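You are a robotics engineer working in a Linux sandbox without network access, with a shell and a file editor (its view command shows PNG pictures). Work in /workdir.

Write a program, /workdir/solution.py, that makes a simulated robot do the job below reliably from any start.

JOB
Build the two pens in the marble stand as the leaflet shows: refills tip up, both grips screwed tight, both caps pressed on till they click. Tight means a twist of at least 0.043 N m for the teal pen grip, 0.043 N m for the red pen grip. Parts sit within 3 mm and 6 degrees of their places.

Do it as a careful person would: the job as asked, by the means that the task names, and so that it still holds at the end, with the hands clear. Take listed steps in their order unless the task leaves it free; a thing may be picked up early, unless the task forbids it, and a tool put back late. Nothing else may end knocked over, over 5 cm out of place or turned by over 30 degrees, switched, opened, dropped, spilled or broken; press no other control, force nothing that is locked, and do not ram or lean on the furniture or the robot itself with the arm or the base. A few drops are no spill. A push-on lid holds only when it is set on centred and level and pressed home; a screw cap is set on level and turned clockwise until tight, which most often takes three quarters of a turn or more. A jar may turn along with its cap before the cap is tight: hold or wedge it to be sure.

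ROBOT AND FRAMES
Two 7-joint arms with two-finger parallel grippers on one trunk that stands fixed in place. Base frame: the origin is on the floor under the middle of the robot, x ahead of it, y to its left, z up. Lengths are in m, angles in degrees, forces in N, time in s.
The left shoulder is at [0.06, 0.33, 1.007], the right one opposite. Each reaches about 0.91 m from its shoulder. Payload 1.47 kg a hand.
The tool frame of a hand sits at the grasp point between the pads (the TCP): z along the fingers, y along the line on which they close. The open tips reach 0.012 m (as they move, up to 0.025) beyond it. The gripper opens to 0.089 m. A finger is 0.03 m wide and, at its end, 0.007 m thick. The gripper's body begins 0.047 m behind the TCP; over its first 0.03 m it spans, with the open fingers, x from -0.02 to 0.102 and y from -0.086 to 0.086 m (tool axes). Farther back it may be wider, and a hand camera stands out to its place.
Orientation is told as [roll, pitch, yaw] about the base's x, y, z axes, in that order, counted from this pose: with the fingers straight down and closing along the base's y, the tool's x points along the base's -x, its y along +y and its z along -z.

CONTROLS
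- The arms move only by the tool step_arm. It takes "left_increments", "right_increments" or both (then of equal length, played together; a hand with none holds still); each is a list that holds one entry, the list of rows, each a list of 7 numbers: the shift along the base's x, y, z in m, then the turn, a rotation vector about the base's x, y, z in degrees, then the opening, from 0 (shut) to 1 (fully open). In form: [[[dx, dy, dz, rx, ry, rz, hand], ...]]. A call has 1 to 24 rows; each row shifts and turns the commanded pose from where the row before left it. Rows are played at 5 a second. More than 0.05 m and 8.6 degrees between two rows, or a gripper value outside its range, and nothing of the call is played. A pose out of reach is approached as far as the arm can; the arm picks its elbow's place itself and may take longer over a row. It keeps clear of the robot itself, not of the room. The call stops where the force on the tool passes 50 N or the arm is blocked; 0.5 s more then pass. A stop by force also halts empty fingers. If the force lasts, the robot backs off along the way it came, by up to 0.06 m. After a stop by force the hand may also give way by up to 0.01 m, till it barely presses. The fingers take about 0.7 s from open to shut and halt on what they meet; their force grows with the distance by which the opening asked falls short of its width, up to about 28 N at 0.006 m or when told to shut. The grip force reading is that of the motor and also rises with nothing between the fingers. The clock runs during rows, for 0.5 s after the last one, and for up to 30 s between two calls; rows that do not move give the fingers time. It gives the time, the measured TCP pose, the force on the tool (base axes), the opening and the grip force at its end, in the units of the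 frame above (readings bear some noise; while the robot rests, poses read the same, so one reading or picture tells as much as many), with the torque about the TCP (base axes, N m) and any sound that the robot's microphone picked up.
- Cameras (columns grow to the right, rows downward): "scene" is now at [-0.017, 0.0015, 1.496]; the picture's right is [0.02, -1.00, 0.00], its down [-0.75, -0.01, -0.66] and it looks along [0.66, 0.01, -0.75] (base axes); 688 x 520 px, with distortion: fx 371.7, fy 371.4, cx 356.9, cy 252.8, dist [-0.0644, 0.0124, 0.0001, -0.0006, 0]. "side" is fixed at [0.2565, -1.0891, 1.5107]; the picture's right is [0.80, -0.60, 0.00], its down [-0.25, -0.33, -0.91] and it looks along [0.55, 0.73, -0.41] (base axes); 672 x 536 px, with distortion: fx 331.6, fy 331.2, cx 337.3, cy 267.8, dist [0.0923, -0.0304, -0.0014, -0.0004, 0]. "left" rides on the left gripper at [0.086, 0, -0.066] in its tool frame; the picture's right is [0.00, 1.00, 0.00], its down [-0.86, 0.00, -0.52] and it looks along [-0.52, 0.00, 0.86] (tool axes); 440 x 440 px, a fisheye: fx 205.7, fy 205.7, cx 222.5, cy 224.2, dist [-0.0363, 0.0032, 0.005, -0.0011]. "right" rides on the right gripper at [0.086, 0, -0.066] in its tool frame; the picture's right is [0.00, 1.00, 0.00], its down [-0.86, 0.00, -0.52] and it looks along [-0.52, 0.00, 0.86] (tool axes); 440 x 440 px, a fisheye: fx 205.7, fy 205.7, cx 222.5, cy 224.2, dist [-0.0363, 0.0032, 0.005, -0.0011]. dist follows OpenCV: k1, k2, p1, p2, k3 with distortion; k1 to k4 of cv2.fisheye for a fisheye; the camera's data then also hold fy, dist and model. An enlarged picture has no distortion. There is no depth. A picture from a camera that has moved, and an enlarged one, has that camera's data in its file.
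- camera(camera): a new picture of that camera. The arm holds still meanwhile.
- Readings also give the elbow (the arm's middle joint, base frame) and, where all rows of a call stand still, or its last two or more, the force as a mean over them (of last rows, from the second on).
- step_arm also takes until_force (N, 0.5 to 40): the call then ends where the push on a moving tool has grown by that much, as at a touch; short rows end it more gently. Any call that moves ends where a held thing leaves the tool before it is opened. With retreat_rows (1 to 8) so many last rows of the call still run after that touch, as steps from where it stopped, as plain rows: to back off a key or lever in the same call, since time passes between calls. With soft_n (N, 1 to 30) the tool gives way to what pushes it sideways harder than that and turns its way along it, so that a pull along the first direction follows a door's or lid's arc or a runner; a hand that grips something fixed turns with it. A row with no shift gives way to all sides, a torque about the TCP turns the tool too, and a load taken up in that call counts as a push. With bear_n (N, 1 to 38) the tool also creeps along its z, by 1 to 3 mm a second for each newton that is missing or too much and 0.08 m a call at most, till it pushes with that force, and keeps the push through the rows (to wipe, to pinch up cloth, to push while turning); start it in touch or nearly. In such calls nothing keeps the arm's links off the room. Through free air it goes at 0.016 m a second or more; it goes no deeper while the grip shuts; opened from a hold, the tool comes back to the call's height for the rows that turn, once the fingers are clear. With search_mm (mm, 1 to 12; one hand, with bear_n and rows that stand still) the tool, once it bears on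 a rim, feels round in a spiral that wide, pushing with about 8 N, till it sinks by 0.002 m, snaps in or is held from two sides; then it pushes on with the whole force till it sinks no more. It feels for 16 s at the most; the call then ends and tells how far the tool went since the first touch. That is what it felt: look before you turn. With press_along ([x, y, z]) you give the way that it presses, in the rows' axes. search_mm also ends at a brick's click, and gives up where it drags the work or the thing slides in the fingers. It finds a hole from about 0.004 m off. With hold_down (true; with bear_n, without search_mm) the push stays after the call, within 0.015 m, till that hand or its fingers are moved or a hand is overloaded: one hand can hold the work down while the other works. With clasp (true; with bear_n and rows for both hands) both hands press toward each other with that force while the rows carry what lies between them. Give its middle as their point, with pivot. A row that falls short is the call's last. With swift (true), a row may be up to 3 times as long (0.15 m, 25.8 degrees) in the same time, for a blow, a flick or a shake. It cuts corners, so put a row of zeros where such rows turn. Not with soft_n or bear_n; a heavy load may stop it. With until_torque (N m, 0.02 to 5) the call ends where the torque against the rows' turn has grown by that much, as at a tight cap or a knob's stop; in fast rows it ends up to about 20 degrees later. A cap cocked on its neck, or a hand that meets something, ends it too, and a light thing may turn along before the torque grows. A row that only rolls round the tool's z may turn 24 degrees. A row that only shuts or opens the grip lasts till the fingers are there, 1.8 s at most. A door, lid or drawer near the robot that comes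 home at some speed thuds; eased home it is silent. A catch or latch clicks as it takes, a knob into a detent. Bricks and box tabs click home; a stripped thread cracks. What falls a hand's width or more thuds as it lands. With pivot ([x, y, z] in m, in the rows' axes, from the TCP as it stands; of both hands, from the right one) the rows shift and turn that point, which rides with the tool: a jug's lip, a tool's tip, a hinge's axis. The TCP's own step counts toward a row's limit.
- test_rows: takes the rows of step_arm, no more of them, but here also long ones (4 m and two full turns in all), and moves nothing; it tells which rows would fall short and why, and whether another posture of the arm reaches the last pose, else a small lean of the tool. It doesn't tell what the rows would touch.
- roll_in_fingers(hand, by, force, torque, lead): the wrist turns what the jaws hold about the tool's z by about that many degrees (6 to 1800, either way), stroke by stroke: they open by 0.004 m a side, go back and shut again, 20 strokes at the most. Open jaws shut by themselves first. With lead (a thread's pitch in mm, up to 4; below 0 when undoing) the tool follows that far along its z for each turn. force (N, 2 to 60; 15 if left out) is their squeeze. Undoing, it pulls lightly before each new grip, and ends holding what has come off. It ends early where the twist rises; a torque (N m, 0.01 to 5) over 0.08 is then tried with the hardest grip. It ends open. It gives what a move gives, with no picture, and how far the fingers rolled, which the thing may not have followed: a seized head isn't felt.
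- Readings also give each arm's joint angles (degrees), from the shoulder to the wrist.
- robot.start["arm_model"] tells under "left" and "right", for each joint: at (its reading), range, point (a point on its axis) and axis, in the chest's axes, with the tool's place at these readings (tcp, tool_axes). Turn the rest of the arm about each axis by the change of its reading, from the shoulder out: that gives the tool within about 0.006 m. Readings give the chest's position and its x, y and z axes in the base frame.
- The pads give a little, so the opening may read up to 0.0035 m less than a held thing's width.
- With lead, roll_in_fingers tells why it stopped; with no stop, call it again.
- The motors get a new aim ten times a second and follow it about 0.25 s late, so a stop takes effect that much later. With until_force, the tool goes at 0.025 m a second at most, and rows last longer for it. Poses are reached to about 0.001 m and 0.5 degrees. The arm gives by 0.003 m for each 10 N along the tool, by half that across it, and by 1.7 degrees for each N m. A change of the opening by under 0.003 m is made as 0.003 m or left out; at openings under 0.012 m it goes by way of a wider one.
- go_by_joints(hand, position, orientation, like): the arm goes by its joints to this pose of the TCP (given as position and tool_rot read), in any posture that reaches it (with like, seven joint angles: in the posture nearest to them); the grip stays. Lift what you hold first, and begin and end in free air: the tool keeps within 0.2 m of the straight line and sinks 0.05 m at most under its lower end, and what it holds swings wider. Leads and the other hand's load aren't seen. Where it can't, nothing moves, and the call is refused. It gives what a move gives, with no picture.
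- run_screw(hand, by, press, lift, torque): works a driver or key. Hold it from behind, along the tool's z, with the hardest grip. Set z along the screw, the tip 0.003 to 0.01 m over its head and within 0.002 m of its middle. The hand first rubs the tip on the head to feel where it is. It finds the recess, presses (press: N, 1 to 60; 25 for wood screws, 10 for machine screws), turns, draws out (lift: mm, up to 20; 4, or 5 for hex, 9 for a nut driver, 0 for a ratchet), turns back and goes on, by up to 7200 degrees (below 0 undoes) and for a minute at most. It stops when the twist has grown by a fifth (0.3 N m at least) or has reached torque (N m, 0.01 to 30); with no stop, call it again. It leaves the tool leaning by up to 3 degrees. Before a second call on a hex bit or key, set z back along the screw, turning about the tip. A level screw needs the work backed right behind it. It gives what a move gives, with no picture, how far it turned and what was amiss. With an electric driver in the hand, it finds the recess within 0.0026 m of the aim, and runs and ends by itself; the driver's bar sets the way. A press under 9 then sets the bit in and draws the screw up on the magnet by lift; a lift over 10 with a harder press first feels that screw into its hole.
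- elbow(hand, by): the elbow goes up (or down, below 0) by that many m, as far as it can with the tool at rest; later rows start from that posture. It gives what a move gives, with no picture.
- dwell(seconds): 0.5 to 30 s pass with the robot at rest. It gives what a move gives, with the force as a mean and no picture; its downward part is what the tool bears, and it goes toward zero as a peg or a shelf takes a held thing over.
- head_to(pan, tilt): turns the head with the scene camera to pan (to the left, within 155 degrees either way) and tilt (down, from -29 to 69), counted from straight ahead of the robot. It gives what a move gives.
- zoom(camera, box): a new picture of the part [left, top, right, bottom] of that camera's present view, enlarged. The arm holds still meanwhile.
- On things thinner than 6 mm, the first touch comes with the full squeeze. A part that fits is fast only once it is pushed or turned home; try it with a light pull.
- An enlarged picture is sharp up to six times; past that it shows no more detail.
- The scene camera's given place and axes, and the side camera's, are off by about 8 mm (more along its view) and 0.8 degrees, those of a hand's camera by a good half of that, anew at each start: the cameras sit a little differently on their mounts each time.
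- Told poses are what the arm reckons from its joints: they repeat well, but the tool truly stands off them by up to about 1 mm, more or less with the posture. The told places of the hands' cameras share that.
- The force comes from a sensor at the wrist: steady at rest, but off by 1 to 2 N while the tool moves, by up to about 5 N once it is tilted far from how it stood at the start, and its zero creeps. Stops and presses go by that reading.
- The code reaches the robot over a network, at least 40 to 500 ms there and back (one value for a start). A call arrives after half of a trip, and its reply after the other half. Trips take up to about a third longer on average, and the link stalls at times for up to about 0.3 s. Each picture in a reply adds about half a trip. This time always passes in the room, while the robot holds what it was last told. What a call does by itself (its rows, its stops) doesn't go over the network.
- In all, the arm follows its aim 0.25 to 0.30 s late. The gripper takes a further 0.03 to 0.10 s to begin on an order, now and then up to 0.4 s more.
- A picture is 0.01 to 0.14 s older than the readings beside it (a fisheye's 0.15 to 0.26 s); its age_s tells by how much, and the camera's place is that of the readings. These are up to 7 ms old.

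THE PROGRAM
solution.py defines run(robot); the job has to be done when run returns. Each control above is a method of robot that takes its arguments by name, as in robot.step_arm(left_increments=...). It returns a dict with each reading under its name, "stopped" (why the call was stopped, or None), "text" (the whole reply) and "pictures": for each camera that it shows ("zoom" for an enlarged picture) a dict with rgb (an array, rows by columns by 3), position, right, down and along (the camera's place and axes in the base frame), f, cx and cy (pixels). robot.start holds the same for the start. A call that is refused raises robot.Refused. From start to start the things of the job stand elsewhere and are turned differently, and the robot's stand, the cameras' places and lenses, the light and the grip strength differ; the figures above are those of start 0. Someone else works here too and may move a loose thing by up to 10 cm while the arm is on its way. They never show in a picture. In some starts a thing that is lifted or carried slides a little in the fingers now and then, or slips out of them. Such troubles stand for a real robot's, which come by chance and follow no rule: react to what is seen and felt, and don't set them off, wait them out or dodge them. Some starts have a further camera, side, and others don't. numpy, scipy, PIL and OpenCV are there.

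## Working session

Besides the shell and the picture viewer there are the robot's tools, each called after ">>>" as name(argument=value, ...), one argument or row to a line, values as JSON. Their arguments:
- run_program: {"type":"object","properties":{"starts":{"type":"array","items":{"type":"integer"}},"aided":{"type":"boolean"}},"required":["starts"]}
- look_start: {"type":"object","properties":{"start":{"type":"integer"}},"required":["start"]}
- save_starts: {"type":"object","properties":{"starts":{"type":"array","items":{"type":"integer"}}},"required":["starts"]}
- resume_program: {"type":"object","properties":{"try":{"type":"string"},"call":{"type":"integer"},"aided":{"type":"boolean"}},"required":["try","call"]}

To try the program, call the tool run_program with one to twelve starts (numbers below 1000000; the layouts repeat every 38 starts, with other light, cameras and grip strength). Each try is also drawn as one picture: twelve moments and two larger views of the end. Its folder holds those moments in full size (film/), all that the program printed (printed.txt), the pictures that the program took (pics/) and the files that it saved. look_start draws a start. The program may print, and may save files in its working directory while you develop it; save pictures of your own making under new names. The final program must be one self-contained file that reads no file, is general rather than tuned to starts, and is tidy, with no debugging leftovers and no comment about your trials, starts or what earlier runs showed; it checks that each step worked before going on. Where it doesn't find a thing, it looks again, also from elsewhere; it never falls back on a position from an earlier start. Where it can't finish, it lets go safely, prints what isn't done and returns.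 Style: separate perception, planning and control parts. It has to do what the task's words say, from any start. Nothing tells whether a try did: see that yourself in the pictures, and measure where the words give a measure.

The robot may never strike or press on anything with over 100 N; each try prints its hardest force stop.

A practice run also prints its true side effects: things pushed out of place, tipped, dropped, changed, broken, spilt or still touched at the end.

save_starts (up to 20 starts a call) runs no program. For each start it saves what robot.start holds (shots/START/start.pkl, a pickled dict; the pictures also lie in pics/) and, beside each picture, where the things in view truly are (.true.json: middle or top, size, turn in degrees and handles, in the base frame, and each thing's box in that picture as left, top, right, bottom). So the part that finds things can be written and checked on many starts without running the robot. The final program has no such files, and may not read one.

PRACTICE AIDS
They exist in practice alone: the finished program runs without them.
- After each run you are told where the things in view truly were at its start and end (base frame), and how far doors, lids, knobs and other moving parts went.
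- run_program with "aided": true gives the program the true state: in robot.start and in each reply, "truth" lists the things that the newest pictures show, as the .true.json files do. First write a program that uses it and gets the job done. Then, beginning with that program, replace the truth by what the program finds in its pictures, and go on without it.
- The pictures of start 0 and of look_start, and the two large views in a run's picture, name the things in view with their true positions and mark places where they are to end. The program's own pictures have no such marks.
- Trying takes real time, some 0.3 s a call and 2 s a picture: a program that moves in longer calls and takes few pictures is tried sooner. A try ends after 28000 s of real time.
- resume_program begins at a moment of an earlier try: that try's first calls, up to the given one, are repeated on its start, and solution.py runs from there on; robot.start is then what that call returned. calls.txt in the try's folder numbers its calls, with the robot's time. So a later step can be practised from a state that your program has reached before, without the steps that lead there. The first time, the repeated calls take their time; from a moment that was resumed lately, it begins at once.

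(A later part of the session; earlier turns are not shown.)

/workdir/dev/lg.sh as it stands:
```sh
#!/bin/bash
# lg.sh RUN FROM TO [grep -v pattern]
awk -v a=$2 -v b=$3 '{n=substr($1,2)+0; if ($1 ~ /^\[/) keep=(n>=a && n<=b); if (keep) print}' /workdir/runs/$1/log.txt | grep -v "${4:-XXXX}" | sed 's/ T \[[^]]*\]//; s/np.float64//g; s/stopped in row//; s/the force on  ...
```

```bash
cd /workdir && cat src/60_planning.py src/50_kinematics.py
```

```text
# ======================================================================================
# Planning: routes through the air
# ======================================================================================

def attitude(arm, tool):
    """A tool's lean across and along the arm's plane, and its roll from that plane."""
    axes = turn(-UP * arm.bearing(tool.p)) @ tool.R
    lean = swing(-UP, axes[:, 2])
    return np.r_[turn_vector(lean)[:2], heading((lean.T @ axes)[:, 0])]


def with_attitude(arm, point, angles):
    return Pose(np.array(point, float), turn(UP * arm.bearing(point)) @ turn([*angles[:2], 0]) @ tool_axes(angles[2], 0))


def in_plane(arm, point, tilt, roll=0.0):
    """A tool pose that leans straight away from the shoulder."""
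    return with_attitude(arm, point, (0, -tilt, roll))


def traverse(arm, start, goal):
    """Poses from one to another that keep the tool's roll in range, and that straighten the
    wrist only with the tool in the arm's plane, where that doesn't wind the forearm up."""
    def stations(tool):
        angles = attitude(arm, tool)
        detour = [angles * [0, 1, 0], np.array([0, -20, 0])] if arm.posture(tool).bend < 12 else []
        return [np.r_[tool.p, a] for a in [angles] + detour]

    poses, way = [start], stations(start) + stations(goal)[::-1]
    for a, b in zip(way[:-1], way[1:]):
        count = int(max(np.linalg.norm((b - a)[:3]) / 0.035, np.linalg.norm((b - a)[3:]) / 7)) + 1
        poses += [with_attitude(arm, s[:3], s[3:]) for s in np.linspace(a, b, count + 1)[1:]]
    return poses


def aloft(scene, arm, tool, opening, load=()):
    """The pose, moved as needed to be above all things, off the leaflet and within reach."""
    boxes = gripper_boxes(opening)
    lowest = tool(np.vstack([box_corners(boxes), *load]))[:, 2].min()
    tool = arm.within_reach(tool.shifted(UP * max(scene.ceiling() + 0.022 - lowest, 0)))
    while box_distances(tool.inverse(scene.leaflet_sheet()), boxes).min() < 0.02:
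        tool = tool.shifted(-0.008 * EX)
    return tool


def climb(arm, low, high):
    """Poses from a low one to one above it, which go straight up as long as the reach allows."""
    spare = min(arm.spare_reach(low), 0.012)
    heights = np.linspace(0, high.p[2] - low.p[2], 2 + int((high.p[2] - low.p[2]) / 0.03))[1:]
    bend = [np.r_[(high.p - low.p)[:2], 0] * ramp(h, 0.6 * heights[-1], heights[-1] + 1e-6) for h in heights]
    return [low] + [arm.within_reach(low.shifted(h * UP + b), spare) for h, b in zip(heights, bend)] + [high]


def route(scene, arm, start, goal, opening, load=()):
    """The legs of a way up, across and down; load holds points of a held part in the tool frame."""
    height = max(aloft(scene, arm, tool, opening, load).p[2] for tool in (start, goal))
    ends = [tool.shifted(UP * (height - tool.p[2])) for tool in (start, goal)]
    across = [aloft(scene, arm, tool, opening, load) for tool in traverse(arm, *ends)]
    return [climb(arm, start, across[0]), across, climb(arm, goal, across[-1])[::-1]]


def viewpoints(scene, arm, target, opening):
    """Tool poses aloft from which the camera sees a point at a slant, the best first."""
    options = []
    for side in (0, -30, 30, -60, 60):
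        eye, tools = target - 0.14 * level(side), []
        for tilt in (30, 20):
            tool = in_plane(arm, eye, tilt)
            tool = aloft(scene, arm, tool.shifted(-(tool.R @ CAMERA_MOUNT.p) * [1, 1, 0]), opening)
            camera = tool @ CAMERA_MOUNT
            off_axis = angle_between(camera.axis, target - camera.p)
            tools.append((min(arm.strain(tool), 20) + abs(side) / 30 + max(off_axis - 45, 0) / 5, tool))
        options.append(cheapest(tools))
    return [tool for _, tool in sorted(options, key=lambda option: option[0])]


# ======================================================================================
# Planning: grasps, placings and sweeps
# ======================================================================================

MARGINS = np.array([0.001, 0.002, 0.003, 0.003, 0.004, 0.004, 0.004, 0.005, 0.005, 0.005, 0.005, 0.008])
WRIST_ROOM = 0.075
HOVER = 0.014               # of a part's foot over the pen, while the two are lined up
TIP_HEIGHT = 0.0013         # of the finger tips over what a low part lies on
STANDING_TILTS = {30: 0.0, 22: 0.1, 14: 0.3, 37: 0.4, 45: 1.0, 5: 1.0}      # each with its drawback
LYING_TILTS = {78: 0.0, 70: 0.2, 84: 0.3, 62: 0.6, 54: 1.3, 90: 0.6}
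FINGER_GAPS = {0.007: 0.0, 0.0045: 0.5, 0.0027: 1.5}


class Surroundings:
    """What the hand has to keep clear of at one place."""

    def __init__(self, scene, place, floor, without):
        points = scene.obstacles(without)
        near = np.linalg.norm((points - place)[:, :2], axis=1) < 0.36
        self.points = points[near & (points[:, 2] > floor + 0.001)]
        self.floor, self.failed_grasps = floor, scene.failed_grasps

    def crowding(self, arm, tool, opening):
        """Near 0 where the hand and wrist have room, infinite where they would touch something."""
        wrist = arm.posture(tool).wrist
        if min(np.linalg.norm(self.points - wrist, axis=1).min(), wrist[2] - self.floor) < WRIST_ROOM:
            return np.inf
        boxes = gripper_boxes(opening)
        local = tool.inverse(self.points)
        local = local[(abs(local[:, 1]) < 0.11) & (abs(local[:, 0] - 0.03) < 0.11) & (local[:, 2] < 0.05)]
        heights = tool(box_corners(boxes[1:]))[:, 2].reshape(len(boxes) - 1, -1).min(axis=1) - self.floor
        slack = (np.minimum(box_distances(local, boxes).min(axis=0, initial=1), np.r_[1, heights]) - MARGINS).min()
        return np.inf if slack < 0 else 2.5 * float(ramp(-slack, -0.007, 0)) ** 2


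def low_corner(kind):
    """The corner of the pads, in the tool frame, that is lowest when they hold a part upright."""
    return np.array([-PAD_HALF_WIDTH, 0, tip_reach(kind.widths[0])])


def standing_grasp(kind, azimuth, tilt, hold):
    """The tool's pose in the frame of an upright part; the pads' contact begins just above hold."""
    axes = tool_axes(azimuth, tilt)
    behind = min(PAD_HALF_WIDTH, 0.002 / np.tan(np.radians(max(tilt, 1))))
    return Pose(hold * UP - behind * level(azimuth) - axes @ low_corner(kind), axes)


def lying_grasp(kind, tilt, hold, depth):
    """The tool's pose in the frame of a lying part, whose x points down, for a tool that has
    this tilt once the part is upright. None if the pads would hardly reach the part."""
    axes, slope = tool_axes(0, tilt), np.tan(np.radians(abs(90 - tilt)))
    along_tip, along_side = min(depth / max(slope, 1e-6), 2 * PAD_HALF_WIDTH), depth * slope
    reach = (along_tip + along_side) / 2
    if min(hold + reach, kind.shape.length - 0.002) - max(hold - reach, 0) < 0.005:
        return None
    sign = 1 if tilt <= 90 else -1
    corner = np.array([depth, 0, hold + sign * (along_tip - along_side) / 2])
    return Pose(corner - axes @ (low_corner(kind) * [-sign, 1, 1]), axes)


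def grasp_families(part, lying_holds):
    """Yields (drawback, tool poses); the poses of a family hold the part in the same way."""
    kind = part.kind
    if part.stands:
        frame = upright(part.middle - UP * kind.shape.length / 2, part.pose.yaw)
        azimuths = range(0, 360, 60 if kind is BARRELS else 12)
        for (rank, hold), (tilt, drawback) in itertools.product(enumerate(kind.standing_holds), STANDING_TILTS.items()):
            yield drawback + 0.5 * rank, [frame @ standing_grasp(kind, a, tilt, hold) for a in azimuths]
    else:
        depths = {0.0035: 0.7, kind.radius - TIP_HEIGHT: 0.0} if kind.radius > 0.008 else {kind.radius - TIP_HEIGHT: 0.0}
        for (rank, hold), tilt, depth in itertools.product(enumerate(lying_holds), LYING_TILTS, depths):
            grasp = lying_grasp(kind, tilt, hold, depth)
            if grasp:
                yield LYING_TILTS[tilt] + depths[depth] + 0.2 * rank, [lying(part.pose.p, part.pose.axis) @ grasp]


def release_height(kind, held):
    """How far down in the pen the hand can bring a part that it holds like this."""
    return max(kind.seat + kind.travel, kind.pad_limit - held.inverse(low_corner(kind))[2])


def lifting_strain(arm, tool, lift):
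    """The strain at a pose from which the tool also has to go straight up."""
    return arm.strain(tool) if arm.spare_reach(tool.shifted(lift * UP)) > 0.004 else np.inf


def plan_placing(scene, arm, part, held, colour):
    """(cost, yaw) for the best turn in which an arm can bring a held part into a pen, or None."""
    kind, low = part.kind, release_height(part.kind, held)
    if low > kind.engaged - 0.001:
        return None
    seat = scene.in_pen(colour, low)
    around = Surroundings(scene, seat.p, scene.table, [part, *scene.pens[colour]])
    options = []
    for yaw in range(0, 360, 60 if kind is BARRELS else 10):
        tool = seat @ upright(np.zeros(3), yaw) @ held.inverse
        cost = lifting_strain(arm, tool, kind.entry + HOVER + 0.002 - low)
        if np.isfinite(cost):
            options.append((cost + around.crowding(arm, tool, kind.widths[1] + 0.012), yaw))
    return cheapest(options)


@dataclass
class Pick:
    side: str
    part: Part
    held: Pose              # the part's pose in the tool frame
    width: float            # the most that it measures between the pads
    gap: float              # left on either side of it as the fingers come down

    @property
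    def opening(self):
        return self.width + 2 * self.gap

    @property
    def tool(self):
        return self.part.pose @ self.held.inverse


def pick_options(arm, part, tools, width, around):
    """Yields (cost, Pick) for those of the tool poses at which the arm can take the part."""
    for tool in tools:
        strain = lifting_strain(arm, tool, 0.07 if part.kind.slot else 0.03)
        strain += sum(2 for failed in around.failed_grasps if tool.near(failed, 0.012, 15))
        for gap, drawback in FINGER_GAPS.items() if np.isfinite(strain) else ():
            crowding = around.crowding(arm, tool, width + 2 * gap)
            yield strain + drawback + crowding, Pick(arm.side, part, tool.inverse @ part.pose, width, gap)
            if crowding < 0.5:
                break


def surroundings_of(scene, part):
    return Surroundings(scene, part.middle, min(scene.support(part.middle), part.middle[2] - 0.002), [part])


def still_possible(scene, arm, pick):
    """Whether a pick has room and is in reach now that its part has been seen better."""
    return np.isfinite(arm.strain(pick.tool) + surroundings_of(scene, pick.part).crowding(arm, pick.tool, pick.opening))


def plan_pick(scene, arms, parts, colour):
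    """The best way to take one of the parts so that the same hand can bring it into a pen."""
    best = (np.inf, None)
    for part in parts:
        around = surroundings_of(scene, part)
        families = sorted(grasp_families(part, part.kind.lying_holds), key=lambda family: family[0])
        for (drawback, tools), arm in itertools.product(families, arms):
            picking = drawback < best[0] and cheapest(pick_options(arm, part, tools, part.kind.widths[1], around))
            if picking and drawback + picking[0] < best[0]:
                placing = plan_placing(scene, arm, part, picking[1].held, colour)
                if placing and drawback + picking[0] + placing[0] < best[0]:
                    best = (drawback + picking[0] + placing[0], picking[1])
    return best[1]


def carrying_grasps(part):
    """Yields (drawback, tool pose, width) of all grasps that will do for shifting a part."""
    kind, half_turn = part.kind, Pose(np.zeros(3), turn(UP * 180))
    holds = kind.shape.length * (0.5 + np.array([0, 1, -1, 2, -2, 3, -3, 4, -4, 5, -5]) / 10)
    for drawback, tools in grasp_families(part, holds):
        for tool in tools + ([] if part.stands else [tools[0] @ half_turn]):
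            yield drawback, tool, kind.widths[1]
    if not part.stands and 0.02 < kind.shape.length < 0.06:
        for side, tilt, offset in itertools.product((90, -90), (0, 20, -20), (0, 0.006, -0.006, 0.011, -0.011)):
            axes = tool_axes(heading(part.pose.axis) + side, tilt)
            tip = part.middle + offset * level(heading(axes[:, 0])) + (0.002 + PAD_HALF_WIDTH * abs(axes[2, 0]) - kind.radius) * UP
            yield 1 + abs(tilt) / 20 + 80 * abs(offset), Pose(tip - tip_reach(kind.shape.length) * axes[:, 2], axes), kind.shape.length


def free_places(scene, part):
    """Places on the table before the stand that have room round them, the roomiest first."""
    obstacles = scene.obstacles([part])
    places = [scene.stand([x, y, 0]) for x in np.arange(-0.18, -0.09, 0.02) for y in np.arange(-0.2, 0.13, 0.02)]
    rooms = [min(np.linalg.norm((obstacles - place)[:, :2], axis=1).min(), 0.075)
             - 0.05 * apart(place, scene.stand([-0.14, 0, 0])) for place in places]
    return [places[k] for k in np.argsort(rooms)[::-1][:40:3]]


def plan_putting(scene, arms, side, part, held, colour):
    """A pose on the table where a hand can put a part down; given a pen's colour, one from which
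    it can be taken on to that pen."""
    arm = next(arm for arm in arms if arm.side == side)
    for place, yaw in itertools.product(free_places(scene, part), (0, 45, -45, 90, -90, 135, -135, 180)):
        if part.stands:
            rest = upright(place, part.pose.yaw + yaw)
        else:
            rest = lying(place + part.kind.radius * UP - level(yaw) * part.kind.shape.length / 2, level(yaw))
            rest = Pose(rest.p, rest.R @ lying(rest.p, part.pose.axis).R.T @ part.pose.R)
        tool, moved = rest @ held.inverse, replace(part, pose=rest)
        if (arm.strain(tool) < 4 and Surroundings(scene, place, scene.table, [part]).crowding(arm, tool, 0.06) < 1
                and (not colour or plan_pick(scene.with_part(part, moved), arms, [moved], colour))):
            return rest
    return None


def plan_shift(scene, arms, parts, colour):
    """(Pick, resting pose) to shift a part that no hand can take straight into a pen; Nones if there is no way."""
    for part, arm in itertools.product(parts, arms):
        around = surroundings_of(scene, part)
        best = cheapest((drawback + cost, pick) for drawback, tool, width in carrying_grasps(part)
                        for cost, pick in pick_options(arm, part, [tool], width, around))
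        rest = best and plan_putting(scene, arms, arm.side, part, best[1].held, colour)
        if rest:
            return best[1], rest
    return None, None


@dataclass
class Sweep:
    """A range of azimuths over which a hand can swing round a pen while it holds its top part."""
    side: str
    kind: Kind
    tilt: float
    low: float
    high: float

    @property
    def opening(self):
        return self.kind.widths[1] + 0.012

    def tool(self, foot, azimuth):
        return upright(foot) @ standing_grasp(self.kind, azimuth, self.tilt, self.kind.standing_holds[0])

    def arc(self, tool, foot, azimuth, step):
        """Poses that swing a tool round the pen to an azimuth."""
        middle = (self.low + self.high) / 2
        by = azimuth - middle - wrap(heading(np.cross(UP, tool.R[:, 1])) - middle)
        return [tool.turned(turn(UP * angle), foot) for angle in np.linspace(0, by, 2 + int(abs(by) / (step + 0.01)))[1:]]

    def stroke_for(self, clip, by):
        """The azimuths at which to grip a cap and to let it go, best with the pads off its clip."""
        options = []
        for azimuth in np.arange(self.low, self.high + 1, 2.0):
            end = np.clip(azimuth + by, self.low, self.high)
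            off_centre = abs(azimuth + end - self.low - self.high) / 2
            options.append((abs(azimuth + by - end) / 25 + ramp(abs(wrap(azimuth - clip, 180)), 20, 40) + off_centre / 300,
                            azimuth, end))
        return cheapest(options)[1:]


def plan_sweep(scene, arms, part, colour):
    """The widest sweep round a pen, with the tool as upright as the reach allows."""
    around = Surroundings(scene, part.pose.p, scene.table, scene.pens[colour])
    options = []
    for arm, tilt in itertools.product(arms, (0, 8, 15, 22, 30, 37)):
        sweep = Sweep(arm.side, part.kind, tilt, 0, 0)
        azimuths = arm.bearing(part.pose.p) + np.arange(-120, 121, 10)
        tools = [sweep.tool(part.pose.p, azimuth) for azimuth in azimuths]
        free = [arm.spare_reach(tool) > 0.014 and arm.strain(tool) < 3.5
                and around.crowding(arm, tool, sweep.opening) < 1 for tool in tools]
        for is_free, group in itertools.groupby(zip(free, azimuths), key=lambda pair: pair[0]):
            span = [azimuth for _, azimuth in group]
            if is_free and len(span) > 4:
                options.append((span[0] - span[-1] + 2 * tilt, replace(sweep, low=span[0], high=span[-1])))
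    best = cheapest(options)
    if not best:
        raise Trouble(f'no hand can swing round the {colour} pen')
    return best[1]


def plan_touch(arms, point):
    """(side, tool pose) to set the shut finger tips on a point: flat, or else with their lower edge."""
    options = []
    for arm, tilt in itertools.product(arms, (0, 8, 15, 22, 30, 37, 45)):
        axes = tool_axes(arm.bearing(point), tilt)
        tool = Pose(point - axes @ [0.001 - PAD_HALF_WIDTH if tilt else 0, 0, tip_reach(0)], axes)
        options.append((lifting_strain(arm, tool, 0.03) + tilt / 10, arm.side, tool))
    best = cheapest(options)
    if not best:
        raise Trouble('the place is out of reach')
    return best[1:]


# ======================================================================================
# Planning: the arms' reach and postures
# ======================================================================================

@dataclass
class Posture:
    """How an arm stands for a tool pose when its elbow is up."""
    elbow: np.ndarray
    wrist: np.ndarray
    stretch: float          # from the shoulder to the wrist
    bend: float             # of the wrist, downward
    twist: float            # of the forearm
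    roll: float             # of the tool


class ArmModel:
    """The geometry of one arm, from the model that the robot tells."""

    def __init__(self, start, side):
        model = start['arm_model'][side]
        chest = Pose(np.array(start['chest position'], float), np.array(start['chest axes'], float).T)
        points = chest(model['point'])
        self.side = side
        self.shoulder, elbow, wrist = points[1], points[3], points[5]
        self.upper, self.fore = np.linalg.norm(elbow - self.shoulder), np.linalg.norm(wrist - elbow)
        self.crook = 90 - abs(angle_between(chest.R @ model['axis'][4], wrist - elbow) - 90)
        wrist = (chest @ Pose(np.array(model['tcp']), np.array(model['tool_axes']).T)).inverse(wrist)
        self.wrist_back, self.wrist_offset = -wrist[2], np.hypot(*wrist[:2])

    def spare_reach(self, tool):
        """By how much the arm is short of full stretch at a tool pose."""
        shoulder = tool.inverse(self.shoulder)
        return self.upper + self.fore - np.hypot(shoulder[2] + self.wrist_back, np.hypot(*shoulder[:2]) - self.wrist_offset)

    def bearing(self, point):
        return heading(point - self.shoulder)

    def within_reach(self, tool, spare=0.012):
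        """The pose, drawn in toward the shoulder as far as needed."""
        for _ in range(4):
            tool = tool.shifted(min(self.spare_reach(tool) - spare, 0) * level(self.bearing(tool.p)))
        return tool

    def posture(self, tool):
        back = tool.at(-self.wrist_back)
        outward = level(self.bearing(tool.p))
        for _ in range(4):
            wrist = back - self.wrist_offset * outward
            stretch = np.linalg.norm(wrist - self.shoulder)
            along, across = (wrist - self.shoulder) / stretch, level(self.bearing(wrist) + 90)
            out = min((self.upper ** 2 - self.fore ** 2 + stretch ** 2) / (2 * stretch), self.upper)
            elbow = self.shoulder + out * along + np.sqrt(self.upper ** 2 - out ** 2) * np.cross(along, across)
            forearm = turn(across * self.crook) @ unit(wrist - elbow)
            hinge = unit(np.cross(forearm, tool.axis) + 1e-6 * across)
            sign = np.sign(hinge @ across)
            outward = sign * np.cross(tool.axis, hinge)
        return Posture(elbow, wrist, stretch, sign * angle_between(forearm, tool.axis),
                       angle_between(sign * hinge, across), angle_between(outward, tool.R[:, 0]))

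    def strain(self, tool):
        """How awkward a tool pose is for the arm: near 0 when easy, infinite when ruled out."""
        spare = self.spare_reach(tool)
        if spare < 0.006:
            return np.inf
        posture = self.posture(tool)
        if posture.stretch < 0.22 or posture.roll > 160 or posture.twist > 75:
            return np.inf
        return float(3 * ramp(-spare, -0.035, 0) ** 2 + 3 * ramp(-posture.stretch, -0.33, -0.22) ** 2
                     + 2 * ramp(-abs(posture.bend), -22, 0) + (posture.twist / 50) ** 2 + (posture.roll / 150) ** 2)
```

```bash
cd /workdir && cat src/45_closeup.py; W=230 dev/lg.sh 027_start153 84 100
```

```text
# ======================================================================================
# Perception: measuring from close by
# ======================================================================================

def find_sockets(view, stand):
    """Fits of both sockets in one view of a camera that may be a little off its told place."""
    ray = unit(stand.at(STAND_TOP) - view.camera.p)
    stand = fit_shape([view], STAND, stand, shifts(0.016) + [Freedom(ray, 0.02, 0.02), Freedom(UP, 0, 3, stand.p)]).pose
    guesses = [stand @ upright(SOCKET_PLACES[colour] + STAND_TOP * UP) for colour in COLOURS]
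    return [fit_shape([view], SOCKET, guess, shifts(0.003, 0.008) + [Freedom(unit(guess.p - view.camera.p), 0.006, 0.02)])
            for guess in guesses]


def refind(view, scene, part, span):
    """The pose of a loose part that is about where it was last seen, or None."""
    shape = BARREL_TOP if part.kind is BARRELS and part.stands else part.kind.shape
    freedoms = shifts(span) + [Freedom(UP, 0, 0.0004)]
    if part.kind is BARRELS or not part.stands:
        freedoms.append(Freedom(UP, 6, 8, part.middle))
    others, colour = scene.solids([part]), None if part.stands else part.colour
    fit = fit_shape([view], shape, part.pose, freedoms, others, colour)
    if not part.stands:
        middle = fit.pose.at(shape.length / 2)
        leaning = fit_shape([view], shape, fit.pose, shifts(0.001, 0.003) + [
            Freedom(unit(middle - view.camera.p), 0.008, 0.006), Freedom(UP, 0, 5, middle),
            Freedom(unit(np.cross(UP, fit.pose.axis)), 24, 15, middle)], others, colour)
        if leaning.quality > fit.quality + 0.06 and not leaning.pose.near(fit.pose, 0.005, 5):
            fit = leaning
    coloured = not colour or tint_of([view], shape, fit.pose, colour, others) > 0.15
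    return fit.pose if fit.quality > 0.5 and coloured else None


def find_in_hand(views, kind, guess, solids):
    """The pose of a held, upright part, which may have slid or swung between the pads."""
    tool = views[0].tool
    across, forward = tool.R[:, 1], unit(np.cross(UP, tool.R[:, 1]))
    pivot = guess.at(guess.inverse(tool.at(0.012))[2])
    swinging = 2.0 if kind.shape.length > 0.04 else 0.5
    always = [Freedom(across, 0.0012, 0.001), Freedom(forward, 0, 0.5, pivot)]
    always += [Freedom(UP, 0, 2, pivot)] if kind is BARRELS else []
    firm, slid = (fit_shape(views, kind.shape, guess, always + freedoms, solids) for freedoms in (
        [Freedom(forward, 0.0015, 0.002), Freedom(UP, 0, 0.0002), Freedom(across, swinging, swinging, pivot)],
        [Freedom(forward, 0.003, 0.002), Freedom(UP, 0.012, 0.006), Freedom(across, 8, 5, pivot)]))
    moved = not slid.pose.near(firm.pose, 0.0025, 2) and slid.quality > firm.quality + 0.09
    fit = slid if moved or firm.quality < 0.45 else firm
    return fit.pose if fit.quality > 0.45 else None


def find_pen(view, scene, colour, feature, solids):
    """Where a pen's axis passes through its socket, its barrel's top or its ring, or None."""
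    height = {SOCKET: STAND_TOP - SOCKET_FLOOR, BARREL_TOP: 0.0, RING: RINGS.seat}[feature]
    guess = scene.in_pen(colour, height)
    own = [part for part in scene.pens[colour] if part.kind.shape.body == feature.body]
    freedoms = shifts(0.004) + [Freedom(UP, 0, 0.0003)] + ([Freedom(UP, 4, 4, guess.p)] if feature is BARREL_TOP else [])
    fit = fit_shape([view], feature, guess, freedoms, scene.solids(own) + list(solids))
    return fit.pose.p - height * UP if fit.quality > 0.45 else None


def find_top_part(view, scene, part):
    """The foot of the top part of a pen, which leans as far as its socket lets it, or None."""
    fit = fit_shape([view], part.kind.shape, part.pose, shifts(0.004) + [Freedom(UP, 0, 0.0004)], scene.solids([part]))
    return fit.pose.p if fit.quality > 0.45 else None


def find_on_pen(view, scene, colour, kind):
    """How high the foot of a part stands in a pen, or None if it isn't seen there."""
    feature = {BARRELS: SOCKET, RINGS: BARREL_TOP, REFILLS: BARREL_TOP}.get(kind, RING)
    expected = scene.in_pen(colour, kind.seat)
    own = [part for part in scene.pens[colour] if part.kind is kind]
    floor = find_pen(view, scene, colour, feature, [] if own else [(kind.shape, expected)])
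    if floor is None:
        return None
    guess = Pose(floor + (kind.seat + 0.003) * UP, expected.R)
    sideways = unit(np.cross(UP, guess.p - view.camera.p))
    freedoms = [Freedom(UP, 0.007, 0.02), Freedom(sideways, 0.001, 0.001)]
    freedoms += [Freedom(UP, 4, 4, guess.p)] if kind is BARRELS else []
    fit = fit_shape([view], kind.shape, guess, freedoms, scene.solids(own))
    return fit.pose.p[2] - floor[2] if fit.quality > 0.56 else None


def find_clip(view, cap, colour):
    """The heading of the clip of an upright cap; if none is seen, it is on the far side."""
    toward_eye = heading(view.camera.p - cap.p)
    options = []
    for yaw in toward_eye + np.arange(-110, 111, 2):
        pose = upright(cap.p, yaw)
        points, normals = visible_edges(view, CLIP, pose, ())
        bar = pose([(CLIP_BAR.high[0], 0, z) for z in np.linspace(0.016, 0.040, 12)])
        tints = [sample(view.tints[tint], view.project(bar)).mean() for tint in (colour, 'wood')]
        if len(points) > 12:
            merit = edge_merit(*view.contrast(view.project(points), normals, 1.2)).mean()
            options.append((0.4 * tints[0] - 0.2 * tints[1] - merit, pose))
    cost, pose = cheapest(options)
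    fit = fit_shape([view], CLIP, pose, [Freedom(UP, 0, 4, pose.p)])
    return fit.pose.yaw if cost < -0.3 and fit.quality > 0.5 else toward_eye + 180
[84 154]    . l 13  [699.0,78.5,997.1] F [-0.2,0.1,0.0] op 0.0168 q [19,34,7,70,-11,64,27] 
[85 156]    . l 6  [698.9,78.8,890.4] F [-0.1,0.1,0.1] op 0.0168 q [19,37,6,81,-12,49,30] 
[87 156]   fit89 BARREL q0.86 [697.6,79.4,794.3] d [-0.3,-0.2,-0.0] ax [0.1,-0.5,57.3] yaw -0.0 [86,87]
[87 156]   fit90 BARREL q0.87 [697.5,79.4,794.0] d [-0.4,-0.2,-0.3] ax [0.1,-0.5,57.3] yaw -0.1 [86,87]
[87 156] << find_in_hand ([697.7,79.0,842.3],'guess',[697.8,79.4,842.3],[('teal pen barrel',[698.0,80.0,842.0],-90.0,0)])
[87 156]   fit91 SOCKET q1.00 [719.9,79.4,780.5] d [-0.2,0.1,0.0] ax [0.0,0.0,57.3] yaw 0.0 [86]
[88 159]    . l 4  [720.8,78.9,891.2] F [-0.4,0.0,0.1] op 0.0168 q [18,42,6,74,-12,51,28] 
[89 161]    . l 3 {'until_force': 3} [720.4,79.7,879.7] F [-0.3,0.1,0.3] op 0.0168 q [18,42,6,75,-12,50,28] 
[90 162]    . l 2  [720.8,78.9,879.6] F [-0.2,0.2,0.1] op 0.0168 q [18,42,6,75,-12,50,28] 
[91 163]    . l 2  [721.8,79.2,879.4] F [-0.3,0.1,0.1] op 0.0168 q [18,42,6,75,-12,50,28] 
[92 165]    . l 19 {'until_force': 3} [721.1,79.5,872.9] F [-0.3,0.2,0.1] op 0.0168 q [18,43,6,75,-12,49,28] {'stopped': ' 6 (left hand): FORCE
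[93 184]    . l 3 {'bear_n': 8,'search_mm': 3.0,'press_along': [0,0,-1]} [716.4,81.3,844.5] F [5.7,-4.4,6.5] op 0.0168 q [19,41,4,84,-13,38,31] {'the left tool went since the first touch': [-0.0052,0.0021,-0.0004]}
[94 185]    . l 1 {'until_force': 3} [716.4,81.4,844.5] F [3.9,-4.0,9.2] op 0.0168 q [19,41,4,84,-13,38,31] 
[95 186]    . l 2  [716.4,81.5,844.4] F [0.2,0.0,0.2] op 0.0312 q [19,41,4,84,-13,38,31] 
[96 190]    . l 12  [524.0,109.1,922.3] F [0.0,0.1,0.3] op 0.0312 q [13,0,12,131,-3,30,2] 
[97 191]    . l 2  [528.0,103.9,931.0] F [-0.1,0.2,0.2] op 0.0312 q [13,0,12,130,0,30,0] 
[98 191]   fit92 SOCKET q0.97 [717.8,80.7,780.5] d [-2.3,1.5,0.0] ax [0.0,0.0,57.3] yaw 0.0 [98]
[98 191]   fit93 BARREL q0.88 [717.8,80.5,748.3] d [0.0,-0.2,-3.3] ax [0.0,0.0,57.3] yaw 0.8 [98]
[98 191] << find_on_pen ((-0.27),[('teal pen barrel',[717.0,80.0,796.0],-89.0,0)])
[98 191] >> fit barrel red
[98 191] << plan_pick ('left','tilt',14,'held',[-24.4,0.0,91.9],'gap',0.007,'az',12)
[98 191] >> approach left
[99 194]    . l 8  [653.8,274.3,930.7] F [0.0,0.0,0.1] op 0.0344 q [6,17,1,106,-6,45,22] 
[100 195]    . l 3  [653.3,274.5,929.4] F [-0.2,0.1,0.3] op 0.0344 q [6,17,1,106,-6,44,22] 
```

```bash
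cd /workdir && W=230 dev/lg.sh 027_start158 104 121; echo; W=230 dev/lg.sh 027_start179 84 97; grep -h "search_mm" runs/027_*/log.txt runs/026_*/log.txt | wc -l
```

```text
[104 224]    . l 2  [734.9,219.3,843.5] F [0.0,-0.2,-0.1] op 0.0168 q [13,34,-4,103,-12,13,21] 
[105 226]    . l 7  [735.5,218.9,868.4] F [0.0,0.0,-0.3] op 0.0168 q [12,32,-3,103,-12,16,21] 
[105 226] >> insert red
[106 231]    . l 17  [743.9,-60.7,997.9] F [0.3,0.1,-0.5] op 0.0168 q [35,52,-2,45,-17,58,39] 
[107 233]    . l 6  [745.9,-61.7,890.4] F [0.4,0.1,-0.1] op 0.0168 q [35,54,-4,58,-19,43,44] 
[109 233]   fit97 BARREL q0.94 [748.8,-61.1,793.1] d [-0.4,0.5,-0.1] ax [-0.3,-0.4,57.3] yaw -0.3 [108,109]
[109 233]   fit98 BARREL q0.94 [748.7,-61.1,792.6] d [-0.4,0.5,-0.6] ax [-0.3,-0.4,57.3] yaw -0.3 [108,109]
[109 233] << find_in_hand ([748.6,-61.4,841.1],'guess',[748.9,-61.6,841.2],[('red pen barrel',[749.0,-60.0,841.0],-90.0,0)])
[109 233]   fit99 SOCKET q0.99 [769.6,-61.5,780.0] d [-0.4,-0.4,0.0] ax [0.0,0.0,57.3] yaw -0.1 [108]
[110 238]    . l 4  [768.0,-61.8,890.6] F [0.0,0.3,-0.2] op 0.0168 q [33,62,-3,46,-17,48,41] 
[111 240]    . l 3 {'until_force': 3} [768.0,-62.1,879.8] F [0.2,0.1,-0.4] op 0.0168 q [33,62,-3,46,-17,46,42] 
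[112 242]    . l 2  [768.0,-62.1,879.7] F [0.2,0.1,-0.3] op 0.0168 q [33,62,-3,46,-17,46,42] 
[113 243]    . l 2  [767.5,-61.4,880.6] F [-0.1,0.0,-0.1] op 0.0168 q [33,62,-3,47,-17,46,42] 
[114 245]    . l 19 {'until_force': 3} [767.1,-61.0,873.7] F [0.4,0.3,-0.6] op 0.0168 q [33,62,-3,48,-17,45,42] {'stopped': ' 7 (left hand): FORCE
[115 259]    . l 3 {'bear_n': 8,'search_mm': 3.0,'press_along': [0,0,-1]} [762.8,-60.8,845.2] F [1.2,0.0,0.0] op 0.0168 q [34,60,-4,57,-19,36,42] {'stopped': ' 3 (left hand): it sank and bears again,or is held from two sides; the 
[116 260]    . l 1 {'until_force': 3} [762.8,-61.0,845.2] F [0.0,0.5,2.7] op 0.0168 q [34,60,-4,57,-19,36,42] 
[117 262]    . l 2  [762.6,-60.8,843.4] F [0.4,0.2,0.2] op 0.0313 q [34,60,-4,57,-19,36,42] 
[118 265]    . l 12  [581.4,-27.9,931.3] F [0.7,0.0,-0.1] op 0.0313 q [21,21,14,104,-8,36,5] 
[119 267]    . l 3  [581.4,-28.3,929.5] F [0.3,0.1,-0.1] op 0.0313 q [21,21,14,104,-8,36,5] 
[120 267]   fit100 SOCKET q0.94 [765.8,-62.9,779.9] d [-4.1,-1.7,0.0] ax [0.0,0.0,57.3] yaw -0.1 [120]
[120 267]   fit101 BARREL q0.91 [765.8,-63.0,747.4] d [-0.0,-0.1,-3.6] ax [0.0,0.0,57.3] yaw -2.2 [120]
[120 267] << find_on_pen ((-0.58),[('red pen barrel',[765.0,-61.0,796.0],-92.0,0)])
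[120 267] >> fit ring teal
[120 267] << plan_pick ('right','tilt',30,'held',[-13.8,-0.0,28.0],'gap',0.007,'az',48)
[120 267] >> approach right
[121 275]    . l 24  [373.9,428.9,1119.3] F [0.6,0.0,-0.3] op 0.0313 q [-7,-39,-7,129,-5,78,6] 

[84 145]    . l 11  [648.8,79.9,996.7] F [-0.1,-0.5,0.4] op 0.0168 q [20,23,6,86,-10,59,29] 
[85 147]    . l 6  [649.1,80.4,889.7] F [0.0,-0.4,0.6] op 0.0168 q [20,28,5,96,-12,44,32] 
[87 147]   fit89 BARREL q0.87 [647.0,81.0,794.2] d [-0.5,0.6,0.1] ax [0.2,-0.7,57.3] yaw -0.2 [86,87]
[87 147]   fit90 BARREL q0.87 [647.1,81.0,794.8] d [-0.4,0.6,0.6] ax [0.4,-0.7,57.3] yaw -0.2 [86,87]
[87 147] << find_in_hand ([647.2,80.3,842.2],'guess',[647.5,80.2,842.1],[('teal pen barrel',[648.0,81.0,842.0],-90.0,1)])
[87 147]   fit91 SOCKET q1.00 [669.1,79.5,779.6] d [-0.4,-0.1,0.1] ax [0.0,0.0,57.3] yaw -0.2 [86]
[88 150]    . l 4  [671.5,80.8,889.2] F [0.3,-0.2,0.3] op 0.0168 q [19,32,5,90,-11,45,30] 
[89 151]    . l 3 {'until_force': 3} [671.3,80.4,878.4] F [0.2,-0.4,0.1] op 0.0168 q [20,33,5,91,-11,44,30] 
[90 153]    . l 19 {'until_force': 3} [671.6,80.3,871.7] F [0.0,-0.2,0.2] op 0.0168 q [20,33,5,91,-11,43,30] {'stopped': ' 5 (left hand): FORCE
[91 172]    . l 3 {'bear_n': 8,'search_mm': 3.0,'press_along': [0,0,-1]} [666.7,81.1,843.1] F [3.7,-1.2,9.1] op 0.0168 q [21,34,3,96,-12,36,33] {'the left tool went since the first touch': [-0.0047,0.0008,-0.0001]}
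[92 174]    . l 1 {'until_force': 3} [667.1,81.5,843.2] F [0.2,-0.4,1.4] op 0.0168 q [21,34,3,95,-12,37,34] {'stopped': ' 1 (left hand): FORCE
[93 175]    . l 2  [667.1,81.5,843.1] F [-0.2,-0.2,0.7] op 0.0311 q [21,34,3,95,-12,37,34] 
[94 178]    . l 12  [479.7,107.4,929.9] F [0.0,-0.4,0.3] op 0.0311 q [18,-8,10,139,3,29,-1] 
[95 179]    . l 2  [478.3,107.6,930.0] F [0.1,-0.2,0.7] op 0.0311 q [18,-8,10,140,3,29,-2] 
[96 179]   fit92 SOCKET q0.99 [667.3,79.7,779.6] d [-2.3,-0.0,0.0] ax [0.0,0.0,57.3] yaw -0.2 [96]
[96 179]   fit93 BARREL q0.87 [667.3,79.5,747.4] d [0.0,-0.2,-3.2] ax [0.0,0.0,57.3] yaw 1.1 [96]
[96 179] << find_on_pen ((-0.19),[('teal pen barrel',[667.0,80.0,796.0],-89.0,0)])
[96 179] >> fit barrel red
[96 179] << plan_pick ('left','tilt',14,'held',[-24.4,0.0,91.9],'gap',0.007,'az',-11)
[96 179] >> approach left
[97 182]    . l 7  [655.4,219.7,929.1] F [0.2,-0.3,0.8] op 0.0344 q [9,18,2,104,-1,43,0] 
27
```

```bash
cd /workdir && for r in runs/027_* runs/026_*; do grep -H -B1 "search_mm" $r/log.txt | sed 's/ T \[[^]]*\]//; s/np.float64//g; s/stopped in row//; s/the force on the tool changed by as much as was asked.*/FORCE/; s/, /,/g; s/ q \[[^]]*\]//; s/runs\///; s/\/log.txt//' | sed "s/{'bear_n.*-1\]}/SEARCH/; s/the \(left\|right\) tool went since the first touch/went/" | cut -c1-170; done
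```

```text
027_start153-[92 165]    . l 19 {'until_force': 3} [721.1,79.5,872.9] F [-0.3,0.2,0.1] op 0.0168 {'stopped': ' 6 (left hand): FORCE
027_start153:[93 184]    . l 3 SEARCH [716.4,81.3,844.5] F [5.7,-4.4,6.5] op 0.0168 {'went': [-0.0052,0.0021,-0.0004]}
027_start158-[90 196]    . l 19 {'until_force': 3} [769.8,28.4,872.9] F [-0.1,0.1,-0.4] op 0.0172 {'stopped': ' 6 (left hand): FORCE
027_start158:[91 200]    . l 3 SEARCH [770.3,28.2,844.6] F [0.6,0.5,0.6] op 0.0168 {'stopped': ' 3 (left hand): it sank and bears again,or is held from two sides; the com
--
027_start158-[114 245]    . l 19 {'until_force': 3} [767.1,-61.0,873.7] F [0.4,0.3,-0.6] op 0.0168 {'stopped': ' 7 (left hand): FORCE
027_start158:[115 259]    . l 3 SEARCH [762.8,-60.8,845.2] F [1.2,0.0,0.0] op 0.0168 {'stopped': ' 3 (left hand): it sank and bears again,or is held from two sides; the c
027_start164-[117 240]    . l 19 {'until_force': 3} [621.9,-12.7,872.9] F [-1.1,0.8,0.2] op 0.0172 {'stopped': ' 5 (left hand): FORCE
027_start164:[118 244]    . l 3 SEARCH [620.8,-11.9,843.0] F [-0.4,0.6,0.7] op 0.0172 {'stopped': ' 3 (left hand): it sank and bears again,or is held from two sides; the 
027_start165-[91 174]    . l 19 {'until_force': 3} [671.9,79.1,872.3] F [-0.6,0.2,0.5] op 0.0172 {'stopped': ' 6 (left hand): FORCE
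027_start165:[92 179]    . l 3 SEARCH [671.5,78.8,843.3] F [-0.1,0.0,0.7] op 0.0172 {'stopped': ' 3 (left hand): it sank and bears again,or is held from two sides; the co
--
027_start165-[113 216]    . l 19 {'until_force': 3} [672.6,-10.6,873.1] F [-0.8,0.2,0.0] op 0.0168 {'stopped': ' 5 (left hand): FORCE
027_start165:[114 220]    . l 3 SEARCH [673.3,-11.3,845.1] F [-0.1,-0.1,0.0] op 0.0168 {'stopped': ' 3 (left hand): it sank and bears again,or is held from two sides; the
027_start166-[115 187]    . l 19 {'until_force': 3} [619.1,-111.0,874.3] F [0.0,0.1,-0.6] op 0.017 {'stopped': ' 5 (left hand): FORCE
027_start166:[116 191]    . l 3 SEARCH [619.3,-110.9,846.2] F [0.5,-0.5,0.0] op 0.017 {'stopped': ' 3 (left hand): it sank and bears again,or is held from two sides; the 
027_start168-[92 164]    . l 19 {'until_force': 3} [670.8,79.6,872.6] F [-0.4,0.0,0.3] op 0.0173 {'stopped': ' 6 (left hand): FORCE
027_start168:[93 173]    . l 3 SEARCH [668.0,80.3,844.2] F [0.8,-0.2,0.5] op 0.0173 {'stopped': ' 3 (left hand): it sank and bears again,or is held from two sides; the co
--
027_start168-[212 385]    . l 24 {'until_force': 3} [671.7,-12.0,959.5] F [-0.3,0.5,1.1] op 0.006 {'stopped': ' 5 (left hand): FORCE
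027_start168:[213 403]    . l 3 SEARCH [673.0,-13.7,957.4] F [-0.6,0.6,8.5] op 0.006 {'went': [0.0012,-0.0016,-0.0019]}
027_start168-[214 404]    . l 24 {'until_force': 3} [672.5,-14.0,957.6] F [0.1,-0.2,1.7] op 0.006 {'stopped': ' 4 (left hand): FORCE
027_start168:[215 422]    . l 3 SEARCH [670.6,-14.1,956.5] F [0.2,-0.1,8.0] op 0.006 {'went': [-0.0023,-0.0006,-0.001]}
027_start173-[111 217]    . l 19 {'until_force': 3} [720.8,-60.0,874.3] F [0.1,-0.4,0.2] op 0.0169 {'stopped': ' 5 (left hand): FORCE
027_start173:[112 221]    . l 3 SEARCH [721.3,-59.5,844.7] F [0.1,-0.1,1.1] op 0.0169 {'stopped': ' 3 (left hand): it sank and bears again,or is held from two sides; the 
027_start179-[90 153]    . l 19 {'until_force': 3} [671.6,80.3,871.7] F [0.0,-0.2,0.2] op 0.0168 {'stopped': ' 5 (left hand): FORCE
027_start179:[91 172]    . l 3 SEARCH [666.7,81.1,843.1] F [3.7,-1.2,9.1] op 0.0168 {'went': [-0.0047,0.0008,-0.0001]}
027_start184-[88 154]    . l 19 {'until_force': 3} [620.0,30.1,872.8] F [-0.3,0.0,0.0] op 0.0169 {'stopped': ' 5 (left hand): FORCE
027_start184:[89 158]    . l 3 SEARCH [621.1,30.0,844.8] F [0.0,0.0,0.5] op 0.0169 {'stopped': ' 3 (left hand): it sank and bears again,or is held from two sides; the com
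--
027_start184-[114 196]    . l 19 {'until_force': 3} [620.7,-62.4,874.1] F [0.2,-0.1,-0.2] op 0.0169 {'stopped': ' 5 (left hand): FORCE
027_start184:[115 200]    . l 3 SEARCH [621.8,-62.6,844.6] F [0.1,0.1,0.4] op 0.0169 {'stopped': ' 3 (left hand): it sank and bears again,or is held from two sides; the c
026_start106-[128 264]    . r 7 {'until_force': 3} [623.4,-8.5,873.0] F [0.5,-0.4,1.1] op 0.0194 {'stopped': ' 6 (right hand): FORCE
026_start106:[129 266]    . r 3 SEARCH [623.7,-8.2,864.7] F [0.3,-0.5,1.6] op 0.0194 {'stopped': ' 3 (right hand): it sank and bears again,or is held from two sides; the 
026_start107-[85 190]    . r 19 {'until_force': 3} [722.8,-111.2,873.7] F [0.1,0.0,0.1] op 0.0168 {'stopped': ' 5 (right hand): FORCE
026_start107:[86 195]    . r 3 SEARCH [723.0,-111.1,844.4] F [0.1,0.0,0.9] op 0.0168 {'stopped': ' 3 (right hand): it sank and bears again,or is held from two sides; the 
026_start111-[494 1121]    . l 19 {'until_force': 3} [704.6,38.6,892.6] F [-0.3,-0.5,-0.1] op 0.0189 
026_start111:[495 1134]    . l 3 SEARCH [704.9,37.0,882.1] F [-0.2,-0.3,-0.1] op 0.0189 
026_start113-[84 160]    . l 19 {'until_force': 3} [719.7,-108.9,872.2] F [-0.2,-0.3,0.0] op 0.0168 {'stopped': ' 6 (left hand): FORCE
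026_start113:[85 165]    . l 3 SEARCH [719.9,-108.9,843.6] F [0.1,-0.3,0.5] op 0.0168 {'stopped': ' 3 (left hand): it sank and bears again,or is held from two sides; the 
026_start122-[68 125]    . l 19 {'until_force': 3} [722.0,29.7,882.6] F [-0.2,0.3,-0.5] op 0.0169 {'stopped': ' 5 (left hand): FORCE
026_start122:[69 144]    . l 3 SEARCH [722.1,28.6,852.7] F [-3.5,3.3,8.4] op 0.0172 {'went': [-0.0002,-0.001,-0.0008]}
026_start76-[86 177]    . l 19 {'until_force': 3} [671.2,-60.7,870.8] F [-0.1,-0.1,-0.2] op 0.0168 {'stopped': ' 6 (left hand): FORCE
026_start76:[87 192]    . l 3 SEARCH [668.1,-58.6,843.1] F [1.5,-0.4,0.1] op 0.0173 {'stopped': ' 3 (left hand): it sank and bears again,or is held from two sides; the co
026_start86-[68 133]    . l 19 {'until_force': 3} [670.6,-21.4,871.4] F [-0.2,-0.1,-0.5] op 0.0173 {'stopped': ' 6 (left hand): FORCE
026_start86:[69 137]    . l 3 SEARCH [670.9,-22.2,843.3] F [-0.3,0.0,0.0] op 0.0173 {'stopped': ' 3 (left hand): it sank and bears again,or is held from two sides; the co
--
026_start86-[91 173]    . l 19 {'until_force': 3} [669.0,-112.2,872.4] F [0.3,0.1,-0.7] op 0.0167 {'stopped': ' 6 (left hand): FORCE
026_start86:[92 177]    . l 3 SEARCH [669.2,-112.6,844.3] F [0.5,-0.4,0.3] op 0.0167 {'stopped': ' 3 (left hand): it sank and bears again,or is held from two sides; the c
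026_start91-[87 164]    . l 19 {'until_force': 3} [767.9,-10.2,872.9] F [0.0,-0.6,-0.9] op 0.0167 {'stopped': ' 6 (left hand): FORCE
026_start91:[88 183]    . l 3 SEARCH [765.0,-9.0,844.5] F [-0.1,-3.8,8.3] op 0.0167 {'went': [-0.0031,0.0017,-0.0005]}
026_start99-[66 133]    . l 19 {'until_force': 3} [720.4,29.7,871.5] F [-0.7,-0.3,0.4] op 0.0168 {'stopped': ' 6 (left hand): FORCE
026_start99:[67 137]    . l 3 SEARCH [721.5,29.3,843.0] F [0.0,0.0,0.4] op 0.0168 {'stopped': ' 3 (left hand): it sank and bears again,or is held from two sides; the comm
--
026_start99-[88 175]    . l 19 {'until_force': 3} [720.1,-59.9,872.5] F [-0.7,0.2,-0.6] op 0.0168 {'stopped': ' 6 (left hand): FORCE
026_start99:[89 179]    . l 3 SEARCH [720.8,-60.2,844.4] F [-0.4,0.1,0.4] op 0.0168 {'stopped': ' 3 (left hand): it sank and bears again,or is held from two sides; the co
--
026_start99-[111 218]    . l 7 {'until_force': 3} [722.5,28.1,872.6] F [0.2,0.0,0.1] op 0.0185 {'stopped': ' 6 (left hand): FORCE
026_start99:[112 224]    . l 3 SEARCH [720.2,26.4,866.8] F [0.9,-0.1,0.6] op 0.0185 {'stopped': ' 3 (left hand): it sank and bears again,or is held from two sides; the co
--
026_start99-[131 259]    . l 7 {'until_force': 3} [721.8,-60.6,873.1] F [-0.1,-0.2,0.5] op 0.0191 {'stopped': ' 6 (left hand): FORCE
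026_start99:[132 262]    . l 3 SEARCH [721.2,-60.2,864.5] F [0.1,0.2,1.0] op 0.0191 {'stopped': ' 3 (left hand): it sank and bears again,or is held from two sides; the co
```

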